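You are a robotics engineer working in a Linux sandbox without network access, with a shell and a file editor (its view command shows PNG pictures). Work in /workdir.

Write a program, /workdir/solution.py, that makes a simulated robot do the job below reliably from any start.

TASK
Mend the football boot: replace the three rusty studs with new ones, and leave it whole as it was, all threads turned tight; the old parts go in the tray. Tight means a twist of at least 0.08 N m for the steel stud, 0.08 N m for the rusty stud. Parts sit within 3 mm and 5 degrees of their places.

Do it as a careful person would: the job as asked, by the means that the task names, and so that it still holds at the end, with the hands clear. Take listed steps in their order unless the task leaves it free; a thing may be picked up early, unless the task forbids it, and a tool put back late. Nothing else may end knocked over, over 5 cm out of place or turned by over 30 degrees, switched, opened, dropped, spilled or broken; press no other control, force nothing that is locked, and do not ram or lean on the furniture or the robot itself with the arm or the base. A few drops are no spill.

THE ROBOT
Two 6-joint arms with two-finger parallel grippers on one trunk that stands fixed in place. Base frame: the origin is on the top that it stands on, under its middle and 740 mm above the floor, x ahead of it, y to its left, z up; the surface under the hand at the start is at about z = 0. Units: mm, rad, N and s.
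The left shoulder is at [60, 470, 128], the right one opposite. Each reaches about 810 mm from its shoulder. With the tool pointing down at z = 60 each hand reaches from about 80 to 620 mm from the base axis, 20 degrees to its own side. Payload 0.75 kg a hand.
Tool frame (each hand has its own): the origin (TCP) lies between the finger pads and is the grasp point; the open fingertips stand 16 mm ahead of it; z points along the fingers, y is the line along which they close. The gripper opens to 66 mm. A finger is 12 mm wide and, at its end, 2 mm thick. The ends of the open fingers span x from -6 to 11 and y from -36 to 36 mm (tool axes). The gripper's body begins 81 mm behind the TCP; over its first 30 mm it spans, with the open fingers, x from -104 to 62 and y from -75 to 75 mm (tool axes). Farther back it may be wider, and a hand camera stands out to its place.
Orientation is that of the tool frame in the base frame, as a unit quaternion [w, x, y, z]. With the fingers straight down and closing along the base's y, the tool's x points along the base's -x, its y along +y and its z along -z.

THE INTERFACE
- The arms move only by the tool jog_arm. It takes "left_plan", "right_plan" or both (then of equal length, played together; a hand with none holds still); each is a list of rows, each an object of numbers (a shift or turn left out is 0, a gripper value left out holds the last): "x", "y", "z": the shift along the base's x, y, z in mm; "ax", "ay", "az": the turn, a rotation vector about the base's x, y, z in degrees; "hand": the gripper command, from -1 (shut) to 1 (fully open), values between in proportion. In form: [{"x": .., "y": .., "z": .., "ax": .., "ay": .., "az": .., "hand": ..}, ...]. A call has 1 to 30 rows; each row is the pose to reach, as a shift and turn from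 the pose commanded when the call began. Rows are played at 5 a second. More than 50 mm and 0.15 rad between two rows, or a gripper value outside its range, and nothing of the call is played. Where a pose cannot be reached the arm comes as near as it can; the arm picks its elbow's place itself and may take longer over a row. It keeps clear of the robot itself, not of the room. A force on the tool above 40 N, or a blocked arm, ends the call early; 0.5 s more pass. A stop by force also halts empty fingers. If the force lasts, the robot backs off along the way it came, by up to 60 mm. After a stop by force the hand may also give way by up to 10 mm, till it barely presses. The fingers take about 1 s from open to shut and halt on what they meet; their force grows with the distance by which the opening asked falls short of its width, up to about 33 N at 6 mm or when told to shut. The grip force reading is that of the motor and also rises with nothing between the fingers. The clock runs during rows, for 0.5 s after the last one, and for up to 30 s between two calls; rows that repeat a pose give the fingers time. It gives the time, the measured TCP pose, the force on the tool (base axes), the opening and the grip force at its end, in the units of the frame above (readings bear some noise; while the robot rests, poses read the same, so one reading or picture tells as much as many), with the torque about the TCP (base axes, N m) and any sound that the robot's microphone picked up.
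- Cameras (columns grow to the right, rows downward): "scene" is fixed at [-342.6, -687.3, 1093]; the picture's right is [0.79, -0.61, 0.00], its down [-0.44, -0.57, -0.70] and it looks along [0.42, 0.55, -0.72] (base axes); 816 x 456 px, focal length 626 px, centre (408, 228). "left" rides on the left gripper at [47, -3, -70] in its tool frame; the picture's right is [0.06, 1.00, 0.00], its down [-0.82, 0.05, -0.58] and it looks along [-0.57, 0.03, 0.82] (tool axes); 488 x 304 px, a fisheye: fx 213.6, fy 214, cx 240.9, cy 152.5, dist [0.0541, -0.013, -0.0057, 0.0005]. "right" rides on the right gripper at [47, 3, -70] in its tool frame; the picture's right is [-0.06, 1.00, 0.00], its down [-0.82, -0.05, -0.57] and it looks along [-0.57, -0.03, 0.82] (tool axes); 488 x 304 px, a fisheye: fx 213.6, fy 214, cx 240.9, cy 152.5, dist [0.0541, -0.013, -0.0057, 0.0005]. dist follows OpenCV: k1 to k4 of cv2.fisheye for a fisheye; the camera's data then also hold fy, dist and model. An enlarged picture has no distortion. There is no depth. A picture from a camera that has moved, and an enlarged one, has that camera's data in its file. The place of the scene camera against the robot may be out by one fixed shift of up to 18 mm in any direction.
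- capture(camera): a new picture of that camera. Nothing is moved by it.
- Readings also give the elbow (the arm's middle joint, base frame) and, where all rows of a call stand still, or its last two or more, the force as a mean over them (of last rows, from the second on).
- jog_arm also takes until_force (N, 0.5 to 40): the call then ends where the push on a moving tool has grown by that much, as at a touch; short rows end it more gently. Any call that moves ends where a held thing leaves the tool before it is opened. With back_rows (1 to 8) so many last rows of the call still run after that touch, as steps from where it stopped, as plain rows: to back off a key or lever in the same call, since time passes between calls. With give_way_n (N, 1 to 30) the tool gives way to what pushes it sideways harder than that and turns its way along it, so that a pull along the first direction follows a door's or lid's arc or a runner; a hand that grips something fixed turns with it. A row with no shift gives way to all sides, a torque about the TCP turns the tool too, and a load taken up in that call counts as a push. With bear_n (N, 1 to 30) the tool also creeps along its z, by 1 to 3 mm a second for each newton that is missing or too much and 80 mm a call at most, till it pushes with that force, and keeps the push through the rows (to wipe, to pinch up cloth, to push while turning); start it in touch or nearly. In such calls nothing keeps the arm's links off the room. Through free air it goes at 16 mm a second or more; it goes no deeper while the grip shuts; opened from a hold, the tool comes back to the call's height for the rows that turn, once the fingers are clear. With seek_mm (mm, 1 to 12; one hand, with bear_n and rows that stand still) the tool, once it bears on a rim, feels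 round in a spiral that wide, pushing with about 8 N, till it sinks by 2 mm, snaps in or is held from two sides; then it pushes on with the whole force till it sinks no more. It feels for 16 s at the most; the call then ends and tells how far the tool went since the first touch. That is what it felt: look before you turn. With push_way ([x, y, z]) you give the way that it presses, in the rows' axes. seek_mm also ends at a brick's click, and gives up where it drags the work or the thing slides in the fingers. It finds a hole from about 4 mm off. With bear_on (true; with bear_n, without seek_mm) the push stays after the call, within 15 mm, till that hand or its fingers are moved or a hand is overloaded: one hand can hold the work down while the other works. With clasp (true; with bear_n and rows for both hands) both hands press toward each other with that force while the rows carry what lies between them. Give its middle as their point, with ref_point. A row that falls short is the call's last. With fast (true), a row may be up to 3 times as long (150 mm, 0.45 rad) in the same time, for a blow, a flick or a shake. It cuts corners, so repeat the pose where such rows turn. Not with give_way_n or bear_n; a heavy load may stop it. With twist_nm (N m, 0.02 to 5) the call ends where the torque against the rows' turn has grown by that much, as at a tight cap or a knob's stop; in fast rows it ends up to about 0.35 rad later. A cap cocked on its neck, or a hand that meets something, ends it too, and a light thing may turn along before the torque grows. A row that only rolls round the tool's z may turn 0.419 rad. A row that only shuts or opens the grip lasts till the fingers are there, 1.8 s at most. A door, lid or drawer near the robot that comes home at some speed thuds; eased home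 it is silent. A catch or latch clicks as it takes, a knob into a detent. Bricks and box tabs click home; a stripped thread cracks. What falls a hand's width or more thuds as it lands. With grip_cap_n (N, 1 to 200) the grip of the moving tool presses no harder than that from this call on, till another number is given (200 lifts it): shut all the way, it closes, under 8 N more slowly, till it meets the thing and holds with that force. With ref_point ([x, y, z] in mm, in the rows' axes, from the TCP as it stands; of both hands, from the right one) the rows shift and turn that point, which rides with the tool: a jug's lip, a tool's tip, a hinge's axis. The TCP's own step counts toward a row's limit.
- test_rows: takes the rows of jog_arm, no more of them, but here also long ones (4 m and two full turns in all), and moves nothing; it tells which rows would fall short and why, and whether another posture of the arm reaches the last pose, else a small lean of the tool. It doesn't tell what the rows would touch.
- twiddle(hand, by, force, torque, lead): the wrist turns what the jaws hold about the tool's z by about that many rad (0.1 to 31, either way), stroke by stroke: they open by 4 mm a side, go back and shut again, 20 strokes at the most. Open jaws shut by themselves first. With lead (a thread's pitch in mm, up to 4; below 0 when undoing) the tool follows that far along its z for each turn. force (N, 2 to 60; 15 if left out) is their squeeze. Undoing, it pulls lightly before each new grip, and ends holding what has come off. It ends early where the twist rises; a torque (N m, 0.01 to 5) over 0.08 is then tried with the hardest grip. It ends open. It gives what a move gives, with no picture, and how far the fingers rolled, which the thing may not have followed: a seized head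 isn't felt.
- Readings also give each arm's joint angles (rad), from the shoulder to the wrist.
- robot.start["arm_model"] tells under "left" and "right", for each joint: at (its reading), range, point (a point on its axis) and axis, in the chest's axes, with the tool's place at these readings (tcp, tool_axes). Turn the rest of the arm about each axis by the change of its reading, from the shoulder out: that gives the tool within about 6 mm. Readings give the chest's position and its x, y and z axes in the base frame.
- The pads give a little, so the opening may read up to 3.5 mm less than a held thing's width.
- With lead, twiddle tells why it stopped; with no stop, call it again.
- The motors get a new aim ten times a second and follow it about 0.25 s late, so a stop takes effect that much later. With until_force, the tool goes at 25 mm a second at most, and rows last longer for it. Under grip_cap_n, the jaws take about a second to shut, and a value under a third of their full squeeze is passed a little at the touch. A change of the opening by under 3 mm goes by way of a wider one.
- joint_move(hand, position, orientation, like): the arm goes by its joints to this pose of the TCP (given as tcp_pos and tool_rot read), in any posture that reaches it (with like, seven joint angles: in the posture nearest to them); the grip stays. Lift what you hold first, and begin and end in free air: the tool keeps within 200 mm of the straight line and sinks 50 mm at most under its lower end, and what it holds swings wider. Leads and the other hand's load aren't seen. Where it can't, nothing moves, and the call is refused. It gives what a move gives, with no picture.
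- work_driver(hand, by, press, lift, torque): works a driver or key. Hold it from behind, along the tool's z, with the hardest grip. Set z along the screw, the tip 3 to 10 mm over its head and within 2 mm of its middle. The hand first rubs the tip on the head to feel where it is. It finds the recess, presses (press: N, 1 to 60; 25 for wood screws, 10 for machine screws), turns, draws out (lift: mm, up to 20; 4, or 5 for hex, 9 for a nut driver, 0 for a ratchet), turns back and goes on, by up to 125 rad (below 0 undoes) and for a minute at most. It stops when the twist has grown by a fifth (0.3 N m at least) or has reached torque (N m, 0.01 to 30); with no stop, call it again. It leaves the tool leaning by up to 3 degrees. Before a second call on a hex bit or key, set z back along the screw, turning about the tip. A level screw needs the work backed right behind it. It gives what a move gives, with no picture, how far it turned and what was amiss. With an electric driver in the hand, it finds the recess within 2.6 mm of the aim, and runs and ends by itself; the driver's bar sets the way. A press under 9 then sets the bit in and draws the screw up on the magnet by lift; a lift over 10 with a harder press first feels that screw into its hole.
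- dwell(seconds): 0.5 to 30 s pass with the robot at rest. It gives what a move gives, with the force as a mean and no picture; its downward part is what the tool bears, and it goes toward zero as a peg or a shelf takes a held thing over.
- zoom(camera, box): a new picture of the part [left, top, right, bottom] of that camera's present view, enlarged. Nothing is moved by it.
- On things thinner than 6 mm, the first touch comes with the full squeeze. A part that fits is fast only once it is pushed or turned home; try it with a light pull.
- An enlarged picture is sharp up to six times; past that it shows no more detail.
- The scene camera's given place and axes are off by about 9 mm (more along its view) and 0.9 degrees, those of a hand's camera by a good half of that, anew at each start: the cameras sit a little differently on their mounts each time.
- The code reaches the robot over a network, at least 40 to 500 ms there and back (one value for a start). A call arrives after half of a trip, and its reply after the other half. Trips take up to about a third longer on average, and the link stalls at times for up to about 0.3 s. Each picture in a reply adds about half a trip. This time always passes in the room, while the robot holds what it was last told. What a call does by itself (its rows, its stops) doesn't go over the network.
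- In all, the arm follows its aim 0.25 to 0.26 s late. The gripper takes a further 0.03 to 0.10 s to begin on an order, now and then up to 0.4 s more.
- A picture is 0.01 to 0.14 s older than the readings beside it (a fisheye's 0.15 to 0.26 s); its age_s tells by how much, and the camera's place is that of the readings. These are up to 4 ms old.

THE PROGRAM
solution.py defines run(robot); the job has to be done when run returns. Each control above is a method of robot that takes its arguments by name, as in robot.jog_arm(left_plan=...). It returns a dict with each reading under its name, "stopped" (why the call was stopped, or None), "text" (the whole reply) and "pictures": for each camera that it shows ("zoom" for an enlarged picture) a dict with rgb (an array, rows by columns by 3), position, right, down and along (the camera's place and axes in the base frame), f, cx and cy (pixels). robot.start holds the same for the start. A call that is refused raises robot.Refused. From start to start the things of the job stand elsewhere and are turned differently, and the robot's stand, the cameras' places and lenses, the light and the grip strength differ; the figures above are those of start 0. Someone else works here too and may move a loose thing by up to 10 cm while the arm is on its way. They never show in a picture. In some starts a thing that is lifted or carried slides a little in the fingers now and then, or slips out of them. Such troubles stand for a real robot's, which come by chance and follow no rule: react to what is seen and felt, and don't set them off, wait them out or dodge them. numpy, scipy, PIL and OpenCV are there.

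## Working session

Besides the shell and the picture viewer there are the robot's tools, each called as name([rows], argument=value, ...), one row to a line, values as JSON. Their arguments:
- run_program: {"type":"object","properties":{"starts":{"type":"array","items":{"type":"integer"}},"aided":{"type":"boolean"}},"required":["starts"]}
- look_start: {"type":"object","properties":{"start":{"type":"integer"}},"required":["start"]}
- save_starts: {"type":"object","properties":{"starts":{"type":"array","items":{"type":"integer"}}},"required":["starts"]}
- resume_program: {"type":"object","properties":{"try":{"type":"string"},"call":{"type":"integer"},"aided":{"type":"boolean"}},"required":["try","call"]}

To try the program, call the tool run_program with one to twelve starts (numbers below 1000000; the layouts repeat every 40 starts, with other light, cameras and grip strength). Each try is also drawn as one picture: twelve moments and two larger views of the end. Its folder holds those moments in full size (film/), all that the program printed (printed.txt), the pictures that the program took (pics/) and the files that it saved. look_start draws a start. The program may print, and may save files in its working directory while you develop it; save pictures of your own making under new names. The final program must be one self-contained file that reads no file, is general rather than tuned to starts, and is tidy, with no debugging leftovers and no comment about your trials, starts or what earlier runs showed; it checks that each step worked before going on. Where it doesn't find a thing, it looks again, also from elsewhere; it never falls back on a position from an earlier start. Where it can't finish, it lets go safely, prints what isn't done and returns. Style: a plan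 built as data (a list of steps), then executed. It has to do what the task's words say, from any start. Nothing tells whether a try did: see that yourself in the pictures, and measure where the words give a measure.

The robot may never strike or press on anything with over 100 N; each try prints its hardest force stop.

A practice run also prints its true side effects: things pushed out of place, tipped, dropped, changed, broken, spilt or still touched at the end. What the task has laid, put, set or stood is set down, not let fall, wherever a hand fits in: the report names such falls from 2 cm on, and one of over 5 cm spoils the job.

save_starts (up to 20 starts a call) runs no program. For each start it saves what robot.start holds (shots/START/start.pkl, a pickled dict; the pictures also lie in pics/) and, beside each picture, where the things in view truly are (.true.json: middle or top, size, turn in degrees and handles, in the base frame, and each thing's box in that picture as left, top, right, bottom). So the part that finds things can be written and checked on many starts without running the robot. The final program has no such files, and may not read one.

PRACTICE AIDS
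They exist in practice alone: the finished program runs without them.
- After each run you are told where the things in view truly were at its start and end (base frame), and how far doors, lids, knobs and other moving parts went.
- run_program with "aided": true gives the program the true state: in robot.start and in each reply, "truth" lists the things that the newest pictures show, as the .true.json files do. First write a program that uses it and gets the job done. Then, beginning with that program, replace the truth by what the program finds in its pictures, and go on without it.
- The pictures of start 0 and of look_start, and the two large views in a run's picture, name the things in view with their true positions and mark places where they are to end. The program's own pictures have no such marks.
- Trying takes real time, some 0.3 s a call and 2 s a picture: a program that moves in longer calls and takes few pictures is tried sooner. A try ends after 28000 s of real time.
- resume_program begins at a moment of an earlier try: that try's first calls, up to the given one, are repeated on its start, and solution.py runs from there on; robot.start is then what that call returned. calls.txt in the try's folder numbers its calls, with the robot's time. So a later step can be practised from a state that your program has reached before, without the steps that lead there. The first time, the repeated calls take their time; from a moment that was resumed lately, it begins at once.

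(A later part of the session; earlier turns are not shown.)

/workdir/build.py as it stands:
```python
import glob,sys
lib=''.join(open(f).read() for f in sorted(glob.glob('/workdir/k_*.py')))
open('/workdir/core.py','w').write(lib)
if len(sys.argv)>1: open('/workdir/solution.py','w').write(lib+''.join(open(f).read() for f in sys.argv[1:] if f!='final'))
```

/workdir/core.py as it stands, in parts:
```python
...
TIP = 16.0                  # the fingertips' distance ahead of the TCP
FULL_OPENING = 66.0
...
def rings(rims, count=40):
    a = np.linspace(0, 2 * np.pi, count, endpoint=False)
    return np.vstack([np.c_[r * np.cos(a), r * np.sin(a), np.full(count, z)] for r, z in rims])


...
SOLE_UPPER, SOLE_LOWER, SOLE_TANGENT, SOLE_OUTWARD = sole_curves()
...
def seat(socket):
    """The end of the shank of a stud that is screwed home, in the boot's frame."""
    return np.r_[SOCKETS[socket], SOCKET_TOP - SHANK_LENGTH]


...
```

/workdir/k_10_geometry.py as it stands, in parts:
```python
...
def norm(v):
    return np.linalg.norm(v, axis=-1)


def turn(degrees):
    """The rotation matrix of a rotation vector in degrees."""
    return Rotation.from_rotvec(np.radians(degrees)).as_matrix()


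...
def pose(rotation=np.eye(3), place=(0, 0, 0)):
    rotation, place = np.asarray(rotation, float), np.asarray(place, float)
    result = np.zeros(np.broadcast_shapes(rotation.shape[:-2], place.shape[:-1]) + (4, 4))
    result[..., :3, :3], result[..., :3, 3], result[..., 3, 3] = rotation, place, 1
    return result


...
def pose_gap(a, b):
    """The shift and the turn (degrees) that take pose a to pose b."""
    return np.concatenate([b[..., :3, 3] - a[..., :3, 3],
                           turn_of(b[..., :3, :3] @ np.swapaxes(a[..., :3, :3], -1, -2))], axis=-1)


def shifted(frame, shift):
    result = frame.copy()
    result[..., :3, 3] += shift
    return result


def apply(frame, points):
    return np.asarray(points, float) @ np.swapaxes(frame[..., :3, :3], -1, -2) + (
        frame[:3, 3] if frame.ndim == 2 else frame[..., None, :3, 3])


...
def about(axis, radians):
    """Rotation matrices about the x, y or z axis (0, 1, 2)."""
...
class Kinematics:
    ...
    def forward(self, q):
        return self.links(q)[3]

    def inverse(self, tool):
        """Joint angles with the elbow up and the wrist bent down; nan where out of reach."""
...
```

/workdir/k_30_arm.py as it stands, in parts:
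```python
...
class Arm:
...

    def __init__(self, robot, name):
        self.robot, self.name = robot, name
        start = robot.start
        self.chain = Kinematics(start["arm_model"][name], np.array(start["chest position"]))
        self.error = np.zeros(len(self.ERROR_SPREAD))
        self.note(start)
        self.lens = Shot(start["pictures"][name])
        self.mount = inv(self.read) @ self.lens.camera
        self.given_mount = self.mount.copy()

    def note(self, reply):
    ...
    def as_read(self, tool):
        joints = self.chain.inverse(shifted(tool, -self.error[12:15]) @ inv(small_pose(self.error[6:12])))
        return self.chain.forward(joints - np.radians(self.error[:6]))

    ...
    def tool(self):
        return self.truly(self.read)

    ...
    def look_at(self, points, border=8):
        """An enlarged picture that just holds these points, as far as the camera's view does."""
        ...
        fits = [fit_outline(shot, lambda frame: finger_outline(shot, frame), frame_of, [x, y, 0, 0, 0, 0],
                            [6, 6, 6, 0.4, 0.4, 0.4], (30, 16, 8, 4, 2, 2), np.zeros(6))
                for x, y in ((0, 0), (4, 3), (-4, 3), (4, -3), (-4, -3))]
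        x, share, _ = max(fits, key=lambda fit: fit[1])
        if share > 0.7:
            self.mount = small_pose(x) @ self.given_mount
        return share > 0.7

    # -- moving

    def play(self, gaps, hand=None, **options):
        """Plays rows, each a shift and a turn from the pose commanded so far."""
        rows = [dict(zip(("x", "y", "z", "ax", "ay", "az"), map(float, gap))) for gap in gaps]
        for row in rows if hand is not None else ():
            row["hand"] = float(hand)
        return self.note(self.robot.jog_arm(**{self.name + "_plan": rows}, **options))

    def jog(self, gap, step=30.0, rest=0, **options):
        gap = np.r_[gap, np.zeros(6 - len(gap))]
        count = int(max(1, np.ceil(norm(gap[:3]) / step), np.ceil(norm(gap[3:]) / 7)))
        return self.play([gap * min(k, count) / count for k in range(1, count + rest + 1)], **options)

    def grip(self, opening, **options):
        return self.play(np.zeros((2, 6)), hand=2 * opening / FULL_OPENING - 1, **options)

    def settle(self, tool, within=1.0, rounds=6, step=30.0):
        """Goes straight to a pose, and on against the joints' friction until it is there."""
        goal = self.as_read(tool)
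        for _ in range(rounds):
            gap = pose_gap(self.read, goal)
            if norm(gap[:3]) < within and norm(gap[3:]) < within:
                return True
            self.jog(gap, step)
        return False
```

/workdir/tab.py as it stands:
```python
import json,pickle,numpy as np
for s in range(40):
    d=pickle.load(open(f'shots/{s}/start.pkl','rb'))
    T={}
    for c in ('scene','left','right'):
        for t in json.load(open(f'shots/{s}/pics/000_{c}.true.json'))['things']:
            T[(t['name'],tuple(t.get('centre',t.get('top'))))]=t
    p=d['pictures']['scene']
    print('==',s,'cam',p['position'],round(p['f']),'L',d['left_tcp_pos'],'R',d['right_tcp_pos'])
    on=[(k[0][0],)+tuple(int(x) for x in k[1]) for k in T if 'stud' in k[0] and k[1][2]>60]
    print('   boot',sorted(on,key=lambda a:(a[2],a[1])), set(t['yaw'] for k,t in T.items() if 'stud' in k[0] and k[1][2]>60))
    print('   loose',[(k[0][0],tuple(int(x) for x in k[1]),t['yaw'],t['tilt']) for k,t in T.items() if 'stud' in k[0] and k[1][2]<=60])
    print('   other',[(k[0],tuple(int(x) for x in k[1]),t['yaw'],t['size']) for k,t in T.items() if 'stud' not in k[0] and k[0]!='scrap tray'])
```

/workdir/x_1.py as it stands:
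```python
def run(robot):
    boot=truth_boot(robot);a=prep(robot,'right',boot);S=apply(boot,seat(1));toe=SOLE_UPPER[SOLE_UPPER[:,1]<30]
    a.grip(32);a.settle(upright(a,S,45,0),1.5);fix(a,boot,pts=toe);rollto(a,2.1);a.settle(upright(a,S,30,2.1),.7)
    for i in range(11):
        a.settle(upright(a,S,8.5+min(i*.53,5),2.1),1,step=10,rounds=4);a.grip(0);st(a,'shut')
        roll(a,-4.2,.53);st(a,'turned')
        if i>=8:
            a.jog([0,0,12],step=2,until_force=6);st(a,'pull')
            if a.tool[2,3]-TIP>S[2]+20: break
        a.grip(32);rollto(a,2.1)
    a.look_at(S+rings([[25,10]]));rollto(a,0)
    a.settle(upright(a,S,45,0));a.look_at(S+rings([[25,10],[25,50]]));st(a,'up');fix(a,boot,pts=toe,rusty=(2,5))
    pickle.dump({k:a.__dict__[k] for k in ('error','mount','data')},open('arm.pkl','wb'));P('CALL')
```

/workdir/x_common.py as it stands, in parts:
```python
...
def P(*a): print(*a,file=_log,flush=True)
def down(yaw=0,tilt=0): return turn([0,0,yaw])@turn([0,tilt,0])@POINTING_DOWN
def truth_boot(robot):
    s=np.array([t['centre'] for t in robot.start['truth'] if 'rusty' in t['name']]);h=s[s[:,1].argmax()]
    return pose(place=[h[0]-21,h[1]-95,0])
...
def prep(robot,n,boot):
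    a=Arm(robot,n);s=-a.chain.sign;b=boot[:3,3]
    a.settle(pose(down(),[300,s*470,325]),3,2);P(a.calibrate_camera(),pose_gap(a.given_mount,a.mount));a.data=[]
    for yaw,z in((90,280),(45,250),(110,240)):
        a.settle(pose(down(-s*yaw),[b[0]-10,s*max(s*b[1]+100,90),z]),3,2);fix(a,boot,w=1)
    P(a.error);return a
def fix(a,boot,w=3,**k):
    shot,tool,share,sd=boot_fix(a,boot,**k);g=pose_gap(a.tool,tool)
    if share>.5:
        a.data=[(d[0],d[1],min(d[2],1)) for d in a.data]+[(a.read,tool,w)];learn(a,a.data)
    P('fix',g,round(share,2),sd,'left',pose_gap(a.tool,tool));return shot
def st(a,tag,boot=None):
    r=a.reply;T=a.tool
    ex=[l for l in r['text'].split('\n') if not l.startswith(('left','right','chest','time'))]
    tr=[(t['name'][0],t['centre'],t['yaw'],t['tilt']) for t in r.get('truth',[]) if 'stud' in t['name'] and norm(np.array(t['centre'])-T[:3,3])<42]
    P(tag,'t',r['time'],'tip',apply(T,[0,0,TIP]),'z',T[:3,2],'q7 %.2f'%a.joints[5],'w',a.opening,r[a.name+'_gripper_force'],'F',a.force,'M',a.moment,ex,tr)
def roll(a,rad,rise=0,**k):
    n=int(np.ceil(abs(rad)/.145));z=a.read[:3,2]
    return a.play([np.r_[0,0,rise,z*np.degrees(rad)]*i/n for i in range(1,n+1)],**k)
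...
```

```bash
cd /workdir && python3 tab.py | cut -c1-330 | grep -v '^==' | head -130; cat runs/011_start6/log.txt | cut -c1-260 | tail -32
```

```text
   boot [('s', 168, -80, 164), ('r', 217, -80, 164), ('r', 163, -25, 164), ('s', 218, -25, 164), ('s', 169, 110, 164), ('r', 211, 110, 164)] {-90.0}
   loose [('s', (245, -118, 13), 5.0, 0), ('s', (97, -140, 13), -70.0, 0), ('s', (266, -153, 13), -178.0, 0)]
   other [('leaflet', (430, -102, 133), -83.0, [420.0, 193.0, 265.0]), ('tray', (240, 240, 14), 160.0, [130.0, 100.0, 28.0])]
   boot [('s', 218, -130, 164), ('r', 267, -130, 164), ('r', 213, -75, 164), ('s', 268, -75, 164), ('s', 219, 60, 164), ('r', 261, 60, 164)] {-90.0}
   loose [('s', (165, -383, 10), 77.0, 90), ('s', (224, -223, 13), 12.0, 0), ('s', (125, -188, 13), 91.0, 0)]
   other [('leaflet', (465, -217, 133), -88.0, [420.0, 193.0, 265.0]), ('tray', (221, 183, 14), 6.0, [130.0, 100.0, 28.0])]
   boot [('s', 218, -80, 164), ('r', 267, -80, 164), ('r', 213, -25, 164), ('s', 268, -25, 164), ('s', 219, 110, 164), ('r', 261, 110, 164)] {-90.0}
   loose [('s', (183, -385, 13), 41.0, 0), ('s', (122, -163, 13), -22.0, 0), ('s', (132, -79, 13), 132.0, 0)]
   other [('tray', (246, 287, 14), -97.0, [130.0, 100.0, 28.0]), ('leaflet', (462, -327, 133), -106.0, [420.0, 193.0, 265.0])]
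   boot [('s', 268, -80, 164), ('r', 317, -80, 164), ('r', 263, -25, 164), ('s', 318, -25, 164), ('s', 269, 110, 164), ('r', 311, 110, 164)] {-90.0}
   loose [('s', (409, -55, 13), 55.0, 0), ('s', (216, -61, 13), -85.0, 0), ('s', (246, -370, 13), 126.0, 0)]
   other [('tray', (153, 101, 14), -153.0, [130.0, 100.0, 28.0]), ('leaflet', (570, -188, 133), -88.0, [420.0, 193.0, 265.0])]
   boot [('s', 168, -80, 164), ('r', 217, -80, 164), ('r', 163, -25, 164), ('s', 218, -25, 164), ('s', 169, 110, 164), ('r', 211, 110, 164)] {-90.0}
   loose [('s', (89, -241, 13), -80.0, 0), ('s', (290, -162, 13), 42.0, 0), ('s', (98, -86, 13), -125.0, 0)]
   other [('tray', (233, 302, 14), -73.0, [130.0, 100.0, 28.0]), ('leaflet', (479, -218, 133), -97.0, [420.0, 193.0, 265.0])]
   boot [('s', 268, -130, 164), ('r', 317, -130, 164), ('r', 263, -75, 164), ('s', 318, -75, 164), ('s', 269, 60, 164), ('r', 311, 60, 164)] {-90.0}
   loose [('s', (416, -74, 13), 47.0, 0), ('s', (297, -436, 13), 72.0, 0), ('s', (407, -385, 10), -126.0, 114)]
   other [('leaflet', (557, -253, 133), -92.0, [420.0, 193.0, 265.0]), ('tray', (213, 212, 14), -87.0, [130.0, 100.0, 28.0])]
   boot [('s', 218, -130, 164), ('r', 267, -130, 164), ('r', 213, -75, 164), ('s', 268, -75, 164), ('s', 219, 60, 164), ('r', 261, 60, 164)] {-90.0}
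   loose [('s', (178, -231, 13), -108.0, 0), ('s', (151, -32, 13), 135.0, 0), ('s', (134, -183, 13), -170.0, 0)]
   other [('tray', (302, 175, 14), 6.0, [130.0, 100.0, 28.0]), ('leaflet', (491, -173, 133), -108.0, [420.0, 193.0, 265.0])]
   boot [('s', 268, -180, 164), ('r', 317, -180, 164), ('r', 263, -125, 164), ('s', 318, -125, 164), ('s', 269, 10, 164), ('r', 311, 10, 164)] {-90.0}
   loose [('s', (309, -484, 13), -106.0, 0), ('s', (189, -207, 13), -94.0, 0), ('s', (227, -330, 13), 95.0, 0)]
   other [('leaflet', (506, -341, 133), -90.0, [420.0, 193.0, 265.0]), ('tray', (354, 213, 14), -96.0, [130.0, 100.0, 28.0])]
   boot [('s', 218, 20, 164), ('r', 267, 20, 164), ('r', 213, 75, 164), ('s', 268, 75, 164), ('s', 219, 210, 164), ('r', 261, 210, 164)] {-90.0}
   loose [('s', (317, 103, 13), 21.0, 0), ('s', (133, -248, 13), 133.0, 0), ('s', (185, -53, 13), -9.0, 0)]
   other [('tray', (239, 364, 14), -79.0, [130.0, 100.0, 28.0]), ('leaflet', (509, -180, 133), -100.0, [420.0, 193.0, 265.0])]
   boot [('s', 218, -130, 164), ('r', 267, -130, 164), ('r', 213, -75, 164), ('s', 268, -75, 164), ('s', 219, 60, 164), ('r', 261, 60, 164)] {-90.0}
   loose [('s', (115, -173, 13), -90.0, 0), ('s', (357, -82, 13), -142.0, 0), ('s', (201, -165, 13), -178.0, 0)]
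   other [('tray', (205, 170, 14), 37.0, [130.0, 100.0, 28.0]), ('leaflet', (478, -400, 133), -82.0, [420.0, 193.0, 265.0])]
   boot [('s', 168, -80, 164), ('r', 217, -80, 164), ('r', 163, -25, 164), ('s', 218, -25, 164), ('s', 169, 110, 164), ('r', 211, 110, 164)] {-90.0}
   loose [('s', (257, -173, 13), -39.0, 0), ('s', (84, -107, 13), -174.0, 0), ('s', (95, -272, 10), 36.0, 114)]
   other [('leaflet', (469, -300, 133), -99.0, [420.0, 193.0, 265.0]), ('tray', (17, 174, 14), 12.0, [130.0, 100.0, 28.0])]
   boot [('s', 268, -30, 164), ('r', 317, -30, 164), ('r', 263, 25, 164), ('s', 318, 25, 164), ('s', 269, 160, 164), ('r', 311, 160, 164)] {-90.0}
   loose [('s', (194, -318, 13), -176.0, 0), ('s', (217, -255, 9), -87.0, 90), ('s', (380, -108, 13), 179.0, 0)]
   other [('tray', (310, 314, 14), -126.0, [130.0, 100.0, 28.0])]
   boot [('s', 268, -80, 164), ('r', 317, -80, 164), ('r', 263, -25, 164), ('s', 318, -25, 164), ('s', 269, 110, 164), ('r', 311, 110, 164)] {-90.0}
   loose [('s', (283, -143, 13), 55.0, 0), ('s', (297, -397, 13), 68.0, 0), ('s', (195, -71, 13), -117.0, 0)]
   other [('tray', (210, 257, 14), -89.0, [130.0, 100.0, 28.0]), ('leaflet', (614, -153, 133), -87.0, [420.0, 193.0, 265.0])]
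   boot [('s', 218, -130, 164), ('r', 267, -130, 164), ('r', 213, -75, 164), ('s', 268, -75, 164), ('s', 219, 60, 164), ('r', 261, 60, 164)] {-90.0}
   loose [('s', (306, 62, 13), -128.0, 0), ('s', (184, -218, 13), -60.0, 0), ('s', (139, -359, 13), 115.0, 0)]
   other [('leaflet', (461, -205, 133), -73.0, [420.0, 193.0, 265.0]), ('tray', (173, 245, 14), -112.0, [130.0, 100.0, 28.0])]
   boot [('s', 268, -80, 164), ('r', 317, -80, 164), ('r', 263, -25, 164), ('s', 318, -25, 164), ('s', 269, 110, 164), ('r', 311, 110, 164)] {-90.0}
   loose [('s', (374, -123, 13), 40.0, 0), ('s', (216, -297, 13), 65.0, 0), ('s', (200, -173, 13), -168.0, 0)]
   other [('tray', (208, 275, 14), -121.0, [130.0, 100.0, 28.0]), ('leaflet', (554, -313, 133), -85.0, [420.0, 193.0, 265.0])]
   boot [('s', 268, -80, 164), ('r', 317, -80, 164), ('r', 263, -25, 164), ('s', 318, -25, 164), ('s', 269, 110, 164), ('r', 311, 110, 164)] {-90.0}
   loose [('s', (405, -252, 10), -83.0, 114), ('s', (207, -4, 13), -112.0, 0)]
   other [('tray', (423, 117, 14), 0.0, [130.0, 100.0, 28.0]), ('leaflet', (546, -198, 133), -95.0, [420.0, 193.0, 265.0])]
   boot [('s', 218, -30, 164), ('r', 267, -30, 164), ('r', 213, 25, 164), ('s', 268, 25, 164), ('s', 219, 160, 164), ('r', 261, 160, 164)] {-90.0}
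   loose [('s', (151, -305, 13), -116.0, 0), ('s', (171, -265, 13), -37.0, 0), ('s', (347, -108, 13), -70.0, 0)]
   other [('tray', (230, 341, 14), -113.0, [130.0, 100.0, 28.0]), ('leaflet', (508, -213, 133), -81.0, [420.0, 193.0, 265.0])]
   boot [('s', 268, -80, 164), ('r', 317, -80, 164), ('r', 263, -25, 164), ('s', 318, -25, 164), ('s', 269, 110, 164), ('r', 311, 110, 164)] {-90.0}
   loose [('s', (222, -238, 13), -12.0, 0), ('s', (185, -268, 9), 87.0, 90)]
   other [('tray', (292, 309, 14), -125.0, [130.0, 100.0, 28.0]), ('leaflet', (578, -256, 133), -91.0, [420.0, 193.0, 265.0])]
   boot [('s', 268, -180, 164), ('r', 317, -180, 164), ('r', 263, -125, 164), ('s', 318, -125, 164), ('s', 269, 10, 164), ('r', 311, 10, 164)] {-90.0}
   loose [('s', (228, -363, 13), -16.0, 0), ('s', (219, -15, 13), 41.0, 0), ('s', (170, -225, 13), -167.0, 0)]
   other [('tray', (357, 159, 14), -64.0, [130.0, 100.0, 28.0]), ('leaflet', (530, -321, 133), -104.0, [420.0, 193.0, 265.0])]
   boot [('s', 168, -30, 164), ('r', 217, -30, 164), ('r', 163, 25, 164), ('s', 218, 25, 164), ('s', 169, 160, 164), ('r', 211, 160, 164)] {-90.0}
   loose [('s', (237, -124, 13), -180.0, 0), ('s', (94, -301, 13), -96.0, 0), ('s', (225, -318, 13), 61.0, 0)]
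   other [('tray', (258, 370, 14), -79.0, [130.0, 100.0, 28.0]), ('leaflet', (452, -108, 133), -80.0, [420.0, 193.0, 265.0])]
   boot [('s', 268, -130, 164), ('r', 317, -130, 164), ('r', 263, -75, 164), ('s', 318, -75, 164), ('s', 269, 60, 164), ('r', 311, 60, 164)] {-90.0}
   loose [('s', (209, -300, 13), 77.0, 0), ('s', (175, -244, 13), -39.0, 0)]
   other [('leaflet', (510, -145, 133), -91.0, [420.0, 193.0, 265.0]), ('tray', (410, 167, 14), -79.0, [130.0, 100.0, 28.0])]
   boot [('s', 218, -130, 164), ('r', 267, -130, 164), ('r', 213, -75, 164), ('s', 268, -75, 164), ('s', 219, 60, 164), ('r', 261, 60, 164)] {-90.0}
   loose [('s', (174, -298, 13), 95.0, 0), ('s', (146, -93, 13), 46.0, 0), ('s', (171, -32, 13), 25.0, 0)]
   other [('leaflet', (480, -196, 133), -89.0, [420.0, 193.0, 265.0]), ('tray', (119, 175, 14), -90.0, [130.0, 100.0, 28.0])]
   boot [('s', 218, -30, 164), ('r', 267, -30, 164), ('r', 213, 25, 164), ('s', 268, 25, 164), ('s', 219, 160, 164), ('r', 261, 160, 164)] {-90.0}
   loose [('s', (172, 97, 10), 176.0, 114), ('s', (125, 53, 13), -131.0, 0), ('s', (304, -39, 13), 47.0, 0)]
   other [('tray', (146, 273, 14), -113.0, [130.0, 100.0, 28.0]), ('leaflet', (506, -251, 133), -83.0, [420.0, 193.0, 265.0])]
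   boot [('s', 268, -130, 164), ('r', 317, -130, 164), ('r', 263, -75, 164), ('s', 318, -75, 164), ('s', 269, 60, 164), ('r', 311, 60, 164)] {-90.0}
   loose [('s', (194, -224, 13), 20.0, 0), ('s', (234, -283, 13), -36.0, 0), ('s', (372, -417, 10), -1.0, 114)]
   other [('leaflet', (574, -300, 133), -82.0, [420.0, 193.0, 265.0])]
   boot [('s', 218, -130, 164), ('r', 267, -130, 164), ('r', 213, -75, 164), ('s', 268, -75, 164), ('s', 219, 60, 164), ('r', 261, 60, 164)] {-90.0}
   loose [('s', (146, -227, 13), 78.0, 0), ('s', (159, -266, 13), 153.0, 0), ('s', (355, -102, 13), 16.0, 0)]
   other [('leaflet', (454, -359, 133), -82.0, [420.0, 193.0, 265.0]), ('tray', (134, 261, 14), -111.0, [130.0, 100.0, 28.0])]
   boot [('s', 168, 20, 164), ('r', 217, 20, 164), ('r', 163, 75, 164), ('s', 218, 75, 164), ('s', 169, 210, 164), ('r', 211, 210, 164)] {-90.0}
   loose [('s', (127, -146, 13), 146.0, 0), ('s', (64, -124, 13), 29.0, 0), ('s', (252, 26, 13), -113.0, 0)]
   other [('tray', (318, 372, 14), -67.0, [130.0, 100.0, 28.0]), ('leaflet', (457, -153, 133), -103.0, [420.0, 193.0, 265.0])]
   boot [('s', 268, 20, 164), ('r', 317, 20, 164), ('r', 263, 75, 164), ('s', 318, 75, 164), ('s', 269, 210, 164), ('r', 311, 210, 164)] {-90.0}
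   loose [('s', (413, 111, 13), -178.0, 0), ('s', (352, -57, 13), -29.0, 0), ('s', (282, -72, 13), 145.0, 0)]
   other [('tray', (314, 324, 14), -12.0, [130.0, 100.0, 28.0])]
   boot [('s', 268, -180, 164), ('r', 317, -180, 164), ('r', 263, -125, 164), ('s', 318, -125, 164), ('s', 269, 10, 164), ('r', 311, 10, 164)] {-90.0}
   loose [('s', (225, -394, 13), 62.0, 0), ('s', (394, -238, 13), 143.0, 0), ('s', (428, -312, 10), -32.0, 114)]
   other [('leaflet', (562, -293, 133), -80.0, [420.0, 193.0, 265.0]), ('tray', (402, 207, 14), -95.0, [130.0, 100.0, 28.0])]
   boot [('s', 268, -130, 164), ('r', 317, -130, 164), ('r', 263, -75, 164), ('s', 318, -75, 164), ('s', 269, 60, 164), ('r', 311, 60, 164)] {-90.0}
   loose [('s', (200, -341, 13), 119.0, 0), ('s', (218, -446, 13), 117.0, 0), ('s', (227, -392, 13), -155.0, 0)]
   other [('leaflet', (496, -281, 133), -82.0, [420.0, 193.0, 265.0])]
   boot [('s', 168, -80, 164), ('r', 217, -80, 164), ('r', 163, -25, 164), ('s', 218, -25, 164), ('s', 169, 110, 164), ('r', 211, 110, 164)] {-90.0}
   loose [('s', (275, 2, 13), -81.0, 0), ('s', (174, -363, 13), -168.0, 0), ('s', (212, -362, 9), -179.0, 90)]
   other [('leaflet', (453, -316, 133), -104.0, [420.0, 193.0, 265.0]), ('tray', (124, 244, 14), -57.0, [130.0, 100.0, 28.0])]
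   boot [('s', 218, -130, 164), ('r', 267, -130, 164), ('r', 213, -75, 164), ('s', 268, -75, 164), ('s', 219, 60, 164), ('r', 261, 60, 164)] {-90.0}
   loose [('s', (114, -240, 13), 171.0, 0), ('s', (151, -238, 13), 124.0, 0), ('s', (201, -203, 13), -34.0, 0)]
   other [('leaflet', (528, -371, 133), -88.0, [420.0, 193.0, 265.0])]
   boot [('s', 218, -30, 164), ('r', 267, -30, 164), ('r', 213, 25, 164), ('s', 268, 25, 164), ('s', 219, 160, 164), ('r', 261, 160, 164)] {-90.0}
   loose [('s', (143, -116, 13), -62.0, 0), ('s', (295, -110, 9), -178.0, 90), ('s', (345, 6, 13), 35.0, 0)]
   other [('tray', (355, 321, 14), -68.0, [130.0, 100.0, 28.0])]
   boot [('s', 268, -30, 164), ('r', 317, -30, 164), ('r', 263, 25, 164), ('s', 318, 25, 164), ('s', 269, 160, 164), ('r', 311, 160, 164)] {-90.0}
   loose [('s', (281, -118, 13), 20.0, 0), ('s', (407, -193, 10), 62.0, 114), ('s', (194, -180, 13), 17.0, 0)]
   other [('tray', (131, 142, 14), 94.0, [130.0, 100.0, 28.0]), ('leaflet', (573, -275, 133), -77.0, [420.0, 193.0, 265.0])]
   boot [('s', 268, -130, 164), ('r', 317, -130, 164), ('r', 263, -75, 164), ('s', 318, -75, 164), ('s', 269, 60, 164), ('r', 311, 60, 164)] {-90.0}
   loose [('s', (170, -357, 13), 97.0, 0), ('s', (196, -57, 13), -123.0, 0), ('s', (191, -315, 13), -78.0, 0)]
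   other [('leaflet', (519, -277, 133), -94.0, [420.0, 193.0, 265.0]), ('tray', (237, 173, 14), -85.0, [130.0, 100.0, 28.0])]
   boot [('s', 268, -30, 164), ('r', 317, -30, 164), ('r', 263, 25, 164), ('s', 318, 25, 164), ('s', 269, 160, 164), ('r', 311, 160, 164)] {-90.0}
   loose [('s', (357, -12, 13), 102.0, 0), ('s', (211, -303, 13), 59.0, 0), ('s', (178, -164, 13), 128.0, 0)]
   other [('tray', (166, 236, 14), -121.0, [130.0, 100.0, 28.0]), ('leaflet', (513, -214, 133), -98.0, [420.0, 193.0, 265.0])]
   boot [('s', 218, -80, 164), ('r', 267, -80, 164), ('r', 213, -25, 164), ('s', 268, -25, 164), ('s', 219, 110, 164), ('r', 261, 110, 164)] {-90.0}
   loose [('s', (254, -155, 13), -164.0, 0), ('s', (154, -220, 13), 106.0, 0), ('s', (183, -402, 13), -126.0, 0)]
   other [('tray', (407, 24, 14), 88.0, [130.0, 100.0, 28.0]), ('leaflet', (561, -276, 133), -90.0, [420.0, 193.0, 265.0])]
   boot [('s', 168, -80, 164), ('r', 217, -80, 164), ('r', 163, -25, 164), ('s', 218, -25, 164), ('s', 169, 110, 164), ('r', 211, 110, 164)] {-90.0}
   loose [('s', (233, -172, 13), -26.0, 0), ('s', (63, -227, 13), 30.0, 0), ('s', (186, -384, 13), -122.0, 0)]
   other [('leaflet', (388, -263, 133), -92.0, [420.0, 193.0, 265.0]), ('tray', (247, 306, 14), -76.0, [130.0, 100.0, 28.0])]
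   boot [('s', 218, -30, 164), ('r', 267, -30, 164), ('r', 213, 25, 164), ('s', 268, 25, 164), ('s', 219, 160, 164), ('r', 261, 160, 164)] {-90.0}
   loose [('s', (304, -26, 13), 20.0, 0), ('s', (167, -15, 13), -35.0, 0), ('s', (151, -187, 13), -171.0, 0)]
   other [('tray', (124, 270, 14), -70.0, [130.0, 100.0, 28.0])]
   boot [('s', 268, -80, 164), ('r', 317, -80, 164), ('r', 263, -25, 164), ('s', 318, -25, 164), ('s', 269, 110, 164), ('r', 311, 110, 164)] {-90.0}
   loose [('s', (223, -38, 13), 55.0, 0), ('s', (221, -153, 13), -16.0, 0), ('s', (169, -301, 13), -90.0, 0)]
   other [('tray', (398, 197, 14), -76.0, [130.0, 100.0, 28.0]), ('leaflet', (569, -300, 133), -99.0, [420.0, 193.0, 265.0])]
   boot [('s', 268, -130, 164), ('r', 317, -130, 164), ('r', 263, -75, 164), ('s', 318, -75, 164), ('s', 269, 60, 164), ('r', 311, 60, 164)] {-90.0}
   loose [('s', (372, -17, 13), 90.0, 0), ('s', (359, -220, 13), 30.0, 0), ('s', (228, -278, 13), -117.0, 0)]
   other [('tray', (191, 177, 14), -67.0, [130.0, 100.0, 28.0]), ('leaflet', (522, -172, 133), -96.0, [420.0, 193.0, 265.0])]
True [-2.39  1.4  -3.27 -0.46 -0.   -0.02]
fix [-6.48 -0.78  0.09  1.82  3.35  1.01] 0.89 [0.87 0.36 0.43 0.15 0.37 0.08] left [-0.   -0.07 -0.04  0.05  0.01  0.  ]
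fix [ 0.28  0.31  0.86 -0.11  0.8   0.59] 0.89 [0.79 0.49 0.44 0.23 0.41 0.12] left [ 0.13  0.13  0.45 -0.03  0.36  0.31]
fix [-0.12 -0.46 -0.48  0.24 -0.23 -0.31] 0.87 [0.53 0.22 0.34 0.13 0.33 0.07] left [-0.06 -0.23 -0.2   0.1  -0.09 -0.09]
[-1.33 -0.43  0.35  4.28 -0.   -1.64  0.01  0.17  0.03  0.24  0.26 -0.01 -0.07 -1.7  -1.17]
fix [-0.32  0.09 -0.26  0.01 -0.26 -0.02] 0.92 [0.61 0.48 0.36 0.45 0.54 0.38] left [-0.05  0.01 -0.04  0.   -0.02 -0.01]
shut t 34.3 tip [ 268.01 -131.7   156.62] z [-0.   -0.01 -1.  ] q7 2.10 w 20.6 33.1 F [-2.1 -0.7 -0.9] M [ 0.31 -0.56  0.  ] [] [('r', [267.0, -130.0, 164.0], -90.0, 0)]
turned t 40.4 tip [ 279.82 -138.2   157.77] z [ 0.01 -0.04 -1.  ] q7 -1.68 w 0.2 25.4 F [-0.5  0.3 -0.3] M [-0.02 -0.05  0.  ] ['stopped in row 28 (right hand): the held thing left the tool; the commanded pose is now the measured one'] [('r', [267.0, -130.0, 1
shut t 50.6 tip [ 266.59 -129.79  160.63] z [-0.    0.01 -1.  ] q7 2.09 w 17.7 33.3 F [2.9 4.8 0.2] M [-0.06  0.01 -0.02] [] [('r', [267.0, -130.0, 164.0], -68.0, 0)]
turned t 56.9 tip [ 266.37 -129.95  161.43] z [-0.   -0.03 -1.  ] q7 -2.09 w 17.7 33.1 F [3.3 5.4 0.2] M [ 0.1  -0.05 -0.04] [] [('r', [267.0, -130.0, 165.0], 171.0, 0)]
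shut t 67.5 tip [ 267.75 -131.72  160.11] z [ 0. -0. -1.] q7 2.10 w 17.6 32.8 F [2.7 4.8 0.6] M [-0.05  0.04  0.01] [] [('r', [267.0, -130.0, 165.0], 171.0, 0)]
turned t 73.9 tip [ 263.88 -129.84  161.25] z [-0.   -0.04 -1.  ] q7 -2.08 w 17.6 33.3 F [0.6 3.8 1.8] M [-0.02  0.08 -0.07] [] [('r', [267.0, -130.0, 165.0], 53.0, 0)]
shut t 84.2 tip [ 267.42 -131.33  160.97] z [ 0.  0. -1.] q7 2.10 w 17.4 33.1 F [ 1.6  3.  -0.2] M [-0.05  0.08 -0.01] [] [('r', [267.0, -130.0, 165.0], 53.0, 0)]
turned t 90.6 tip [ 264.8  -129.85  161.67] z [-0.   -0.04 -1.  ] q7 -2.08 w 17.6 33.2 F [0.9 6.3 1. ] M [ 0.14 -0.03 -0.02] [] [('r', [267.0, -130.0, 166.0], -67.0, 0)]
shut t 100.8 tip [ 267.27 -130.79  161.13] z [-0.  0. -1.] q7 2.10 w 17.8 32.8 F [ 1.2  4.3 -0.2] M [-0.11 -0.01 -0.03] [] [('r', [267.0, -130.0, 166.0], -67.0, 0)]
turned t 107.1 tip [ 265.15 -129.78  162.  ] z [-0.   -0.04 -1.  ] q7 -2.08 w 17.8 33.5 F [3.1 6.5 0.8] M [ 0.17  0.07 -0.01] [] [('r', [267.0, -130.0, 166.0], 172.0, 0)]
shut t 119.0 tip [ 267.7  -131.44  162.47] z [-0.  0. -1.] q7 2.10 w 17.3 33.0 F [ 0.3  0.2 -4. ] M [-0.08 -0.02 -0.01] [] [('r', [267.0, -130.0, 166.0], 171.0, 0)]
turned t 125.3 tip [ 264.24 -130.18  163.35] z [-0.   -0.04 -1.  ] q7 -2.08 w 17.6 33.0 F [0.2 3.1 1.8] M [ 0.09  0.18 -0.04] [] [('r', [267.0, -130.0, 167.0], 52.0, 0)]
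shut t 135.7 tip [ 267.53 -131.65  162.94] z [ 0.  0. -1.] q7 2.10 w 17.4 33.4 F [1.3 4.2 0.4] M [-0.05  0.06 -0.04] [] [('r', [267.0, -130.0, 167.0], 52.0, 0)]
turned t 142.1 tip [ 264.03 -129.95  163.71] z [-0.   -0.04 -1.  ] q7 -2.08 w 17.6 33.0 F [0.9 5.8 1.7] M [ 0.01  0.08 -0.04] [] [('r', [267.0, -130.0, 167.0], -68.0, 0)]
shut t 152.4 tip [ 267.43 -131.36  162.8 ] z [-0. -0. -1.] q7 2.10 w 17.4 32.7 F [2.6 3.  0.2] M [-0.04  0.01 -0.02] [] [('r', [267.0, -130.0, 167.0], -69.0, 0)]
turned t 158.8 tip [ 264.8  -129.84  163.51] z [-0.01 -0.04 -1.  ] q7 -2.08 w 17.4 32.7 F [0.5 3.8 2.3] M [ 0.17 -0.08 -0.04] [] [('r', [267.0, -130.0, 168.0], 171.0, 0)]
shut t 169.2 tip [ 267.13 -130.65  163.49] z [ 0.    0.01 -1.  ] q7 2.10 w 17.4 32.5 F [ 0.9  3.4 -0.3] M [-0.05  0.06  0.01] [] [('r', [267.0, -130.0, 168.0], 171.0, 0)]
turned t 175.5 tip [ 265.13 -129.57  164.47] z [-0.01 -0.03 -1.  ] q7 -2.08 w 17.4 32.8 F [1.6 4.6 0.5] M [0.07 0.   0.  ] [] [('r', [267.0, -130.0, 169.0], 53.0, 0)]
pull t 176.9 tip [ 265.16 -129.62  164.44] z [-0.   -0.03 -1.  ] q7 -2.08 w 17.4 33.5 F [ 0.9  0.4 -0.2] M [ 0.   -0.02 -0.01] ["stopped in row 4 (right hand): the force on the tool changed by as much as was asked; the commanded pose now lies on the row's line
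shut t 187.5 tip [ 267.55 -131.23  164.23] z [ 0.  0. -1.] q7 2.11 w 17.5 32.8 F [2.1 4.9 0.3] M [-0.04  0.03 -0.03] [] [('r', [267.0, -130.0, 169.0], 53.0, 0)]
turned t 193.9 tip [ 264.71 -129.79  164.93] z [ 0.   -0.04 -1.  ] q7 -2.07 w 17.7 33.1 F [1.  4.3 2.4] M [-0.05  0.1  -0.01] [] [('r', [267.0, -130.0, 169.0], -67.0, 0)]
pull t 195.6 tip [ 266.25 -133.57  171.04] z [ 0.   -0.05 -1.  ] q7 -2.08 w 17.7 33.2 F [-0.6 -0.2 -2.3] M [ 0.08 -0.02  0.  ] [] [('r', [269.0, -134.0, 175.0], -67.0, 1)]
up t 201.7 tip [ 267.98 -128.99  196.63] z [-0.  0. -1.] q7 -0.00 w 17.7 32.6 F [ 0.8 -0.5 -0.7] M [ 0.06  0.01 -0.01] [] [('r', [267.0, -131.0, 201.0], 173.0, 1)]
fix [-1.02 -0.65 -0.34  0.35 -0.86  0.16] 0.82 [3.12 1.9  0.92 1.5  2.46 0.75] left [-0.36 -0.11 -0.13  0.11 -0.26  0.01]
CALL
```

View /workdir/start0/pics/000_scene.png

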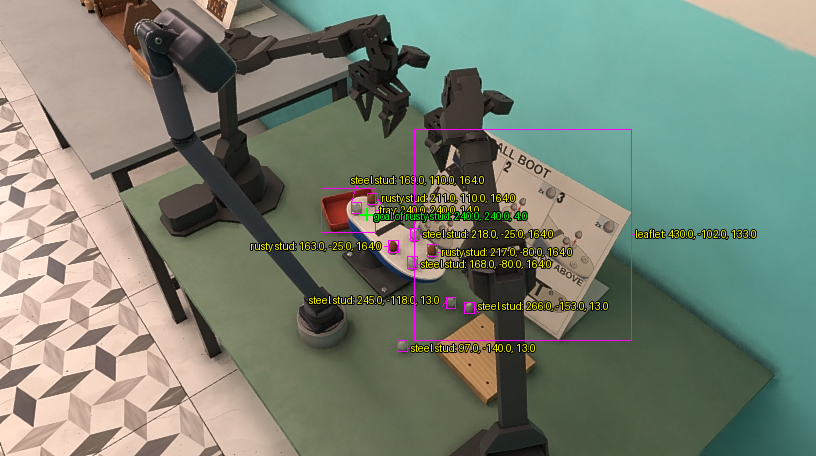

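```bash
cd /workdir && head -34 runs/012_start6/log.txt; tail -5 runs/011_start6/calls.txt | cut -c1-200; ls runs/011_start6/pics; cat mont.py
```

```text
[[  3.    2.7  -3.    8.7   3.6  -3.   -1.7   1.3   2.4   0.9]
 [  6.    7.3  -4.3  10.8   4.6   2.3   0.2   1.5   3.4   1. ]
 [ 10.   13.3  -3.9  13.7  10.5   9.4  16.5   1.7   2.1   1.2]
 [ 14.   15.4  -4.1  15.2  20.7  18.6  19.1   0.4   1.2   1.4]
 [ 18.   17.6  -3.6  21.8  33.   25.3  27.8   0.3   1.    1. ]
 [ 16.   18.   -2.5  21.8  33.9  26.   25.4   0.4   1.6   1.6]
 [ 14.   16.8  -4.2  24.3  27.5  21.8  26.6  -1.7  -1.8  -0.7]
 [ 12.   16.9  -3.4  23.3  23.7  19.5  19.3   0.6   0.1   0. ]
 [ 10.   14.2  -2.7  21.8  23.6  20.4  19.5  -0.1  -1.3  -1.2]
 [  8.   14.4  -3.5  22.   17.   13.2  12.1  -1.1  -0.1  -0.3]
 [  6.   10.   -3.6  20.6  13.2  12.2   9.2  -0.4  -1.8  -2.6]
 [  4.   10.6  -3.8  16.7   3.1   5.7   7.9   0.5  -0.1  -0.7]
 [  2.    4.6  -4.4  14.1   4.5   3.7  -4.2  -0.9  -0.7  -1.6]
 [  0.    3.6  -3.9  13.5   2.7  -4.3  -5.3   1.2  -0.4  -1.5]
 [ -4.    2.9  -5.6  13.4 -10.8 -15.8 -11.9  -0.6  -0.9  -2.5]
 [ -8.   -2.1  -8.    8.1 -14.4 -19.7 -14.3   0.5   0.2  -1.3]
 [ -6.   -3.3 -10.7   8.9 -12.6 -23.1 -15.4   2.    2.4  -0.7]
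 [ -4.   -1.5 -10.2   7.2 -12.6 -13.1 -13.5  -0.3   0.6  -2.5]
 [ -2.   -0.2 -10.5   7.7  -6.4 -14.1 -12.1   0.4   0.9  -0.7]
 [  0.    0.2 -10.4   6.7  -3.7  -3.3 -14.4   0.2  -1.7  -1.2]
 [  2.    2.1 -11.1   7.9  -2.7  -2.2  -2.4   1.1   1.    0.5]
 [  4.    7.2 -10.7   7.7  -1.7  -0.7   2.8   1.7   2.2   0.9]
 [  6.    7.3 -12.6  12.6   2.8   0.7   3.    1.8   2.4   0.5]
 [  8.   11.8 -10.9  13.7   7.5   6.8   4.8   0.7   2.5   1.2]
 [ 12.   11.2 -11.4  17.8  16.7  11.9  14.6   0.5   0.8   1.2]
 [  0.    1.6 -11.6  18.    3.5  -8.2  -2.9   1.3   1.7  -0.3]]
dither [  2.61 -11.34  13.25  -1.88  -5.44  -9.15]
dither [  2.27 -10.67   3.65  -0.97  -3.68  -6.58]
dither [ 2.33 -8.78  7.92 -4.54 -3.57 -6.7 ]
dither [  3.51 -11.56   8.45  -2.74  -6.71  -5.46]
dwell [  4.05 -13.12  10.79  -2.73  -7.5   -4.93]
[[  3.    2.5  -0.5   5.7   2.8   0.    2.6   2.7  -3.1   1.5]
 [  6.    6.3  -0.6   6.7   7.4   3.5   6.5   1.6  -1.8   1.1]
 [ 10.   10.8  -1.2  15.1  15.9  11.5  18.5   0.4  -2.1   1.1]
92 200.2 s jog_arm
93 201.0 s jog_arm
94 201.7 s jog_arm
95 201.8 s zoom
96 201.9 s zoom
000_left.json
000_left.png
000_right.json
000_right.png
000_scene.json
000_scene.png
003_zoom.json
003_zoom.png
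007_zoom.json
007_zoom.png
009_zoom.json
009_zoom.png
013_zoom.json
013_zoom.png
021_zoom.json
021_zoom.png
113_zoom.json
113_zoom.png
119_zoom.json
119_zoom.png
120_zoom.json
120_zoom.png
import sys,cv2,numpy as np
def mont(ims,cols,out,scale=1):
    ims=[cv2.resize(i,None,fx=scale,fy=scale,interpolation=cv2.INTER_CUBIC if scale>1 else cv2.INTER_AREA) if scale!=1 else i for i in ims]
    h=max(i.shape[0] for i in ims);w=max(i.shape[1] for i in ims)
    rows=(len(ims)+cols-1)//cols
    M=np.zeros((rows*h,cols*w,3),np.uint8)
    for k,i in enumerate(ims):
        M[k//cols*h:k//cols*h+i.shape[0],k%cols*w:k%cols*w+i.shape[1]]=i
    cv2.imwrite(out,M)
if __name__=='__main__':
    out,cols,scale=sys.argv[1],int(sys.argv[2]),float(sys.argv[3])
    ims=[]
    for f in sys.argv[4:]:
        i=cv2.imread(f); 
        cv2.putText(i,'/'.join(f.split('/')[-3:]).replace('pics/','')[-34:],(3,12),0,0.4,(0,255,255),1)
        ims.append(i)
    mont(ims,cols,out,scale)
```

```bash
cd /workdir && python3 - <<'E'
s=open('k_30_arm.py').read()
i=s.index("    # -- moving")
s=s[:i]+'''    # -- moving

    def take_aim(self):
        """Commands the pose that is read, so that the commanded pose is known from here on."""
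        self.aim = self.read
        self.note(self.robot.joint_move(hand=self.name, position=self.reply[self.name + "_tcp_pos"],
                                        orientation=self.reply[self.name + "_tool_rot"]))
        self.slack = np.zeros(6)

    def play(self, gaps, opening=None, **options):
        """Plays rows, each a shift and a turn from the pose commanded so far. Tells if all were played."""
        rows = [dict(zip(("x", "y", "z", "ax", "ay", "az"), map(float, gap))) for gap in gaps]
        for row in rows if opening is not None else ():
            row["hand"] = float(np.clip(2 * opening / FULL_OPENING - 1, -1, 1))
        aim, read = self.aim, self.read
        self.note(self.robot.jog_arm(**{self.name + "_plan": rows}, **options))
        stopped = self.reply["stopped"]
        if stopped is None:
            self.aim = moved_by(aim, gaps[-1])
        elif "measured one" in self.reply["text"]:
            self.aim = self.read
        else:
            went = pose_gap(read, self.read)
            self.aim = min((moved_by(aim, gap) for gap in gaps), key=lambda end: norm(pose_gap(aim, end) - went))
        asked = self.chain.inverse(self.aim) - self.chain.inverse(aim)
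        went = self.chain.inverse(self.read) - self.chain.inverse(read)
        self.slack = np.where(np.abs(went) > 2 * self.PLAY, self.PLAY * np.sign(went), self.slack + asked - went)
        return stopped is None

    def jog(self, gap, step=30.0, rest=0, **options):
        gap = np.r_[gap, np.zeros(6 - len(gap))]
        count = int(max(1, np.ceil(norm(gap[:3]) / step), np.ceil(norm(gap[3:]) / 7)))
        return self.play([gap * min(k, count) / count for k in range(1, count + rest + 1)], **options)

    def grip(self, opening, **options):
        return self.play(np.zeros((1, 6)), opening, **options)

    def roll(self, radians, step=0.4, **options):
        """Turns the last joint alone."""
        count = int(np.ceil(abs(radians) / step))
        whole = np.r_[0, 0, 0, self.aim[:3, 2] * np.degrees(radians)]
        return self.play([whole * k / count for k in range(1, count + 1)], **options)

    def settle(self, tool, within=1.0, rounds=5, step=30.0):
        """Goes straight to a pose, and on through the joints' friction until it is there."""
        goal = self.as_read(tool)
        for _ in range(rounds):
            gap = pose_gap(self.read, goal)
            if norm(gap[:3]) < within and norm(gap[3:]) < within:
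                return True
            missing = self.chain.inverse(goal) - self.chain.inverse(self.read)
            lead = np.where(np.abs(missing) > 0.0012, 0.8 * self.PLAY * np.sign(missing) - self.slack, 0)
            self.jog(pose_gap(self.aim, self.chain.forward(self.chain.inverse(self.aim) + missing + lead)), step)
        return False
'''
s=s.replace('''    def __init__(self, robot, name):''','''    # How far (rad) each joint's command must lead before the joint follows.
    PLAY = np.array([0.002, 0.008, 0.006, 0.003, 0.004, 0.004])

    def __init__(self, robot, name):''')
open('k_30_arm.py','w').write(s)
s=open('k_10_geometry.py').read()
s=s.replace('''def shifted(frame''','''def moved_by(frame, gap):
    return pose(turn(gap[3:]) @ frame[:3, :3], frame[:3, 3] + gap[:3])


def shifted(frame''')
open('k_10_geometry.py','w').write(s)
s=open('x_common.py').read()
s=s[:s.index('def roll(a')]
s=s.replace("a=Arm(robot,n);s=","a=Arm(robot,n);a.take_aim();s=")
s+='''
def upright(a,S,z,q7,x=0.):
    T=pose(down(0),S+[0,0,z]);q=a.chain.inverse(a.as_read(shifted(T,[0,0,TIP])))
    R=down(0)@about(2,a.chain.sign*(q7-q[5]));return pose(R,S+[0,0,z]-R@[x,0,TIP])
def rollto(a,q7,**k): return a.roll(a.chain.sign*(q7-a.joints[5]),**k)
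class Spy:
    def __init__(s,robot): s._r=robot;s.start=robot.start;s.Refused=robot.Refused;s.n=0
    def __getattr__(s,k):
        f=getattr(s._r,k)
        def g(**kw): r=f(**kw);s.n+=1;return r
        return g
def save(a,tag):
    d={k:v for k,v in a.__dict__.items() if k not in('robot','chain','lens')};pickle.dump(d,open(f'{tag}.pkl','wb'));P('SAVED',tag,a.robot.n)
def load(robot,f,start):
    S=pickle.load(open(f'/workdir/shots/{start}/start.pkl','rb'));r=Spy(robot);r.start=S;d=pickle.load(open(f,'rb'))
    a=Arm(r,d['name']);a.__dict__.update(d);return a
_play=Arm.play;_qlog=open('q.txt','w')
def play(self,gaps,*a,**k):
    r=_play(self,gaps,*a,**k);print(int(self.chain.sign),int(r),*self.chain.inverse(self.aim),*self.chain.inverse(self.read),*self.force,file=_qlog,flush=True);return r
Arm.play=play
'''
open('x_common.py','w').write(s)
open('x_1.py','w').write('''def run(robot):
    robot=Spy(robot)
    boot=truth_boot(robot);a=prep(robot,'right',boot);S=apply(boot,seat(1));toe=SOLE_UPPER[SOLE_UPPER[:,1]<30]
    a.grip(32);a.settle(upright(a,S,45,0),1.5);fix(a,boot,pts=toe);rollto(a,2.8);a.settle(upright(a,S,30,2.8),.7)
    for i in range(8):
        n=robot.n;a.settle(upright(a,S,9+min(i*.71,5),2.8),1,step=10,rounds=4);st(a,'settled %d'%(robot.n-n));a.grip(0);st(a,'shut')
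        a.roll(-5.6);st(a,'turned')
        if i>=6:
            a.jog([0,0,12],step=2,until_force=6);st(a,'pull')
            if a.tool[2,3]-TIP>S[2]+20: break
        a.grip(32);rollto(a,2.8)
    rollto(a,0)
    a.settle(upright(a,S,45,0));a.look_at(S+rings([[25,10],[25,50]]));st(a,'up');save(a,'held')
''')
E
python3 build.py x_common.py x_1.py
```

```text
(no output)
```

run_program(starts=[6], aided=true)

```text
start 6: the program ran to its end; ended at 102 s after 72 calls; force stops 0; side effects: rusty stud is still touched; picture: runs/013_start6/film.png
truly, at the start (base frame, mm): steel stud middle [219.0, 60.0, 164.0], turned -90.0 degrees; steel stud middle [178.0, -231.0, 13.0], turned -108.0 degrees; steel stud middle [151.0, -32.0, 13.0], turned 135.0 degrees; steel stud middle [268.0, -75.0, 164.0], turned -90.0 degrees; steel stud middle [218.0, -130.0, 164.0], turned -90.0 degrees; steel stud middle [134.0, -183.0, 13.0], turned -170.0 degrees; rusty stud middle [261.0, 60.0, 164.0], turned -90.0 degrees; rusty stud middle [213.0, -75.0, 164.0], turned -90.0 degrees; rusty stud middle [267.0, -130.0, 164.0], turned -90.0 degrees; scrap tray top [302.0, 175.0, 4.0], turned 6.0 degrees; tray middle [302.0, 175.0, 14.0], turned 6.0 degrees; leaflet middle [491.0, -173.0, 133.0], turned -108.0 degrees
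truly, at the end (base frame, mm): steel stud middle [219.0, 60.0, 164.0], turned -90.0 degrees; steel stud middle [178.0, -231.0, 13.0], turned -108.0 degrees; steel stud middle [151.0, -32.0, 13.0], turned 135.0 degrees; steel stud middle [268.0, -75.0, 164.0], turned -90.0 degrees; steel stud middle [218.0, -130.0, 164.0], turned -90.0 degrees; steel stud middle [134.0, -183.0, 13.0], turned -170.0 degrees; rusty stud middle [261.0, 60.0, 164.0], turned -90.0 degrees; rusty stud middle [213.0, -75.0, 164.0], turned -90.0 degrees; rusty stud middle [269.0, -128.0, 199.0], turned -170.0 degrees; scrap tray top [302.0, 175.0, 4.0], turned 6.0 degrees; leaflet middle [491.0, -173.0, 133.0], turned -108.0 degrees; tray middle [302.0, 175.0, 14.0], turned 6.0 degrees
```

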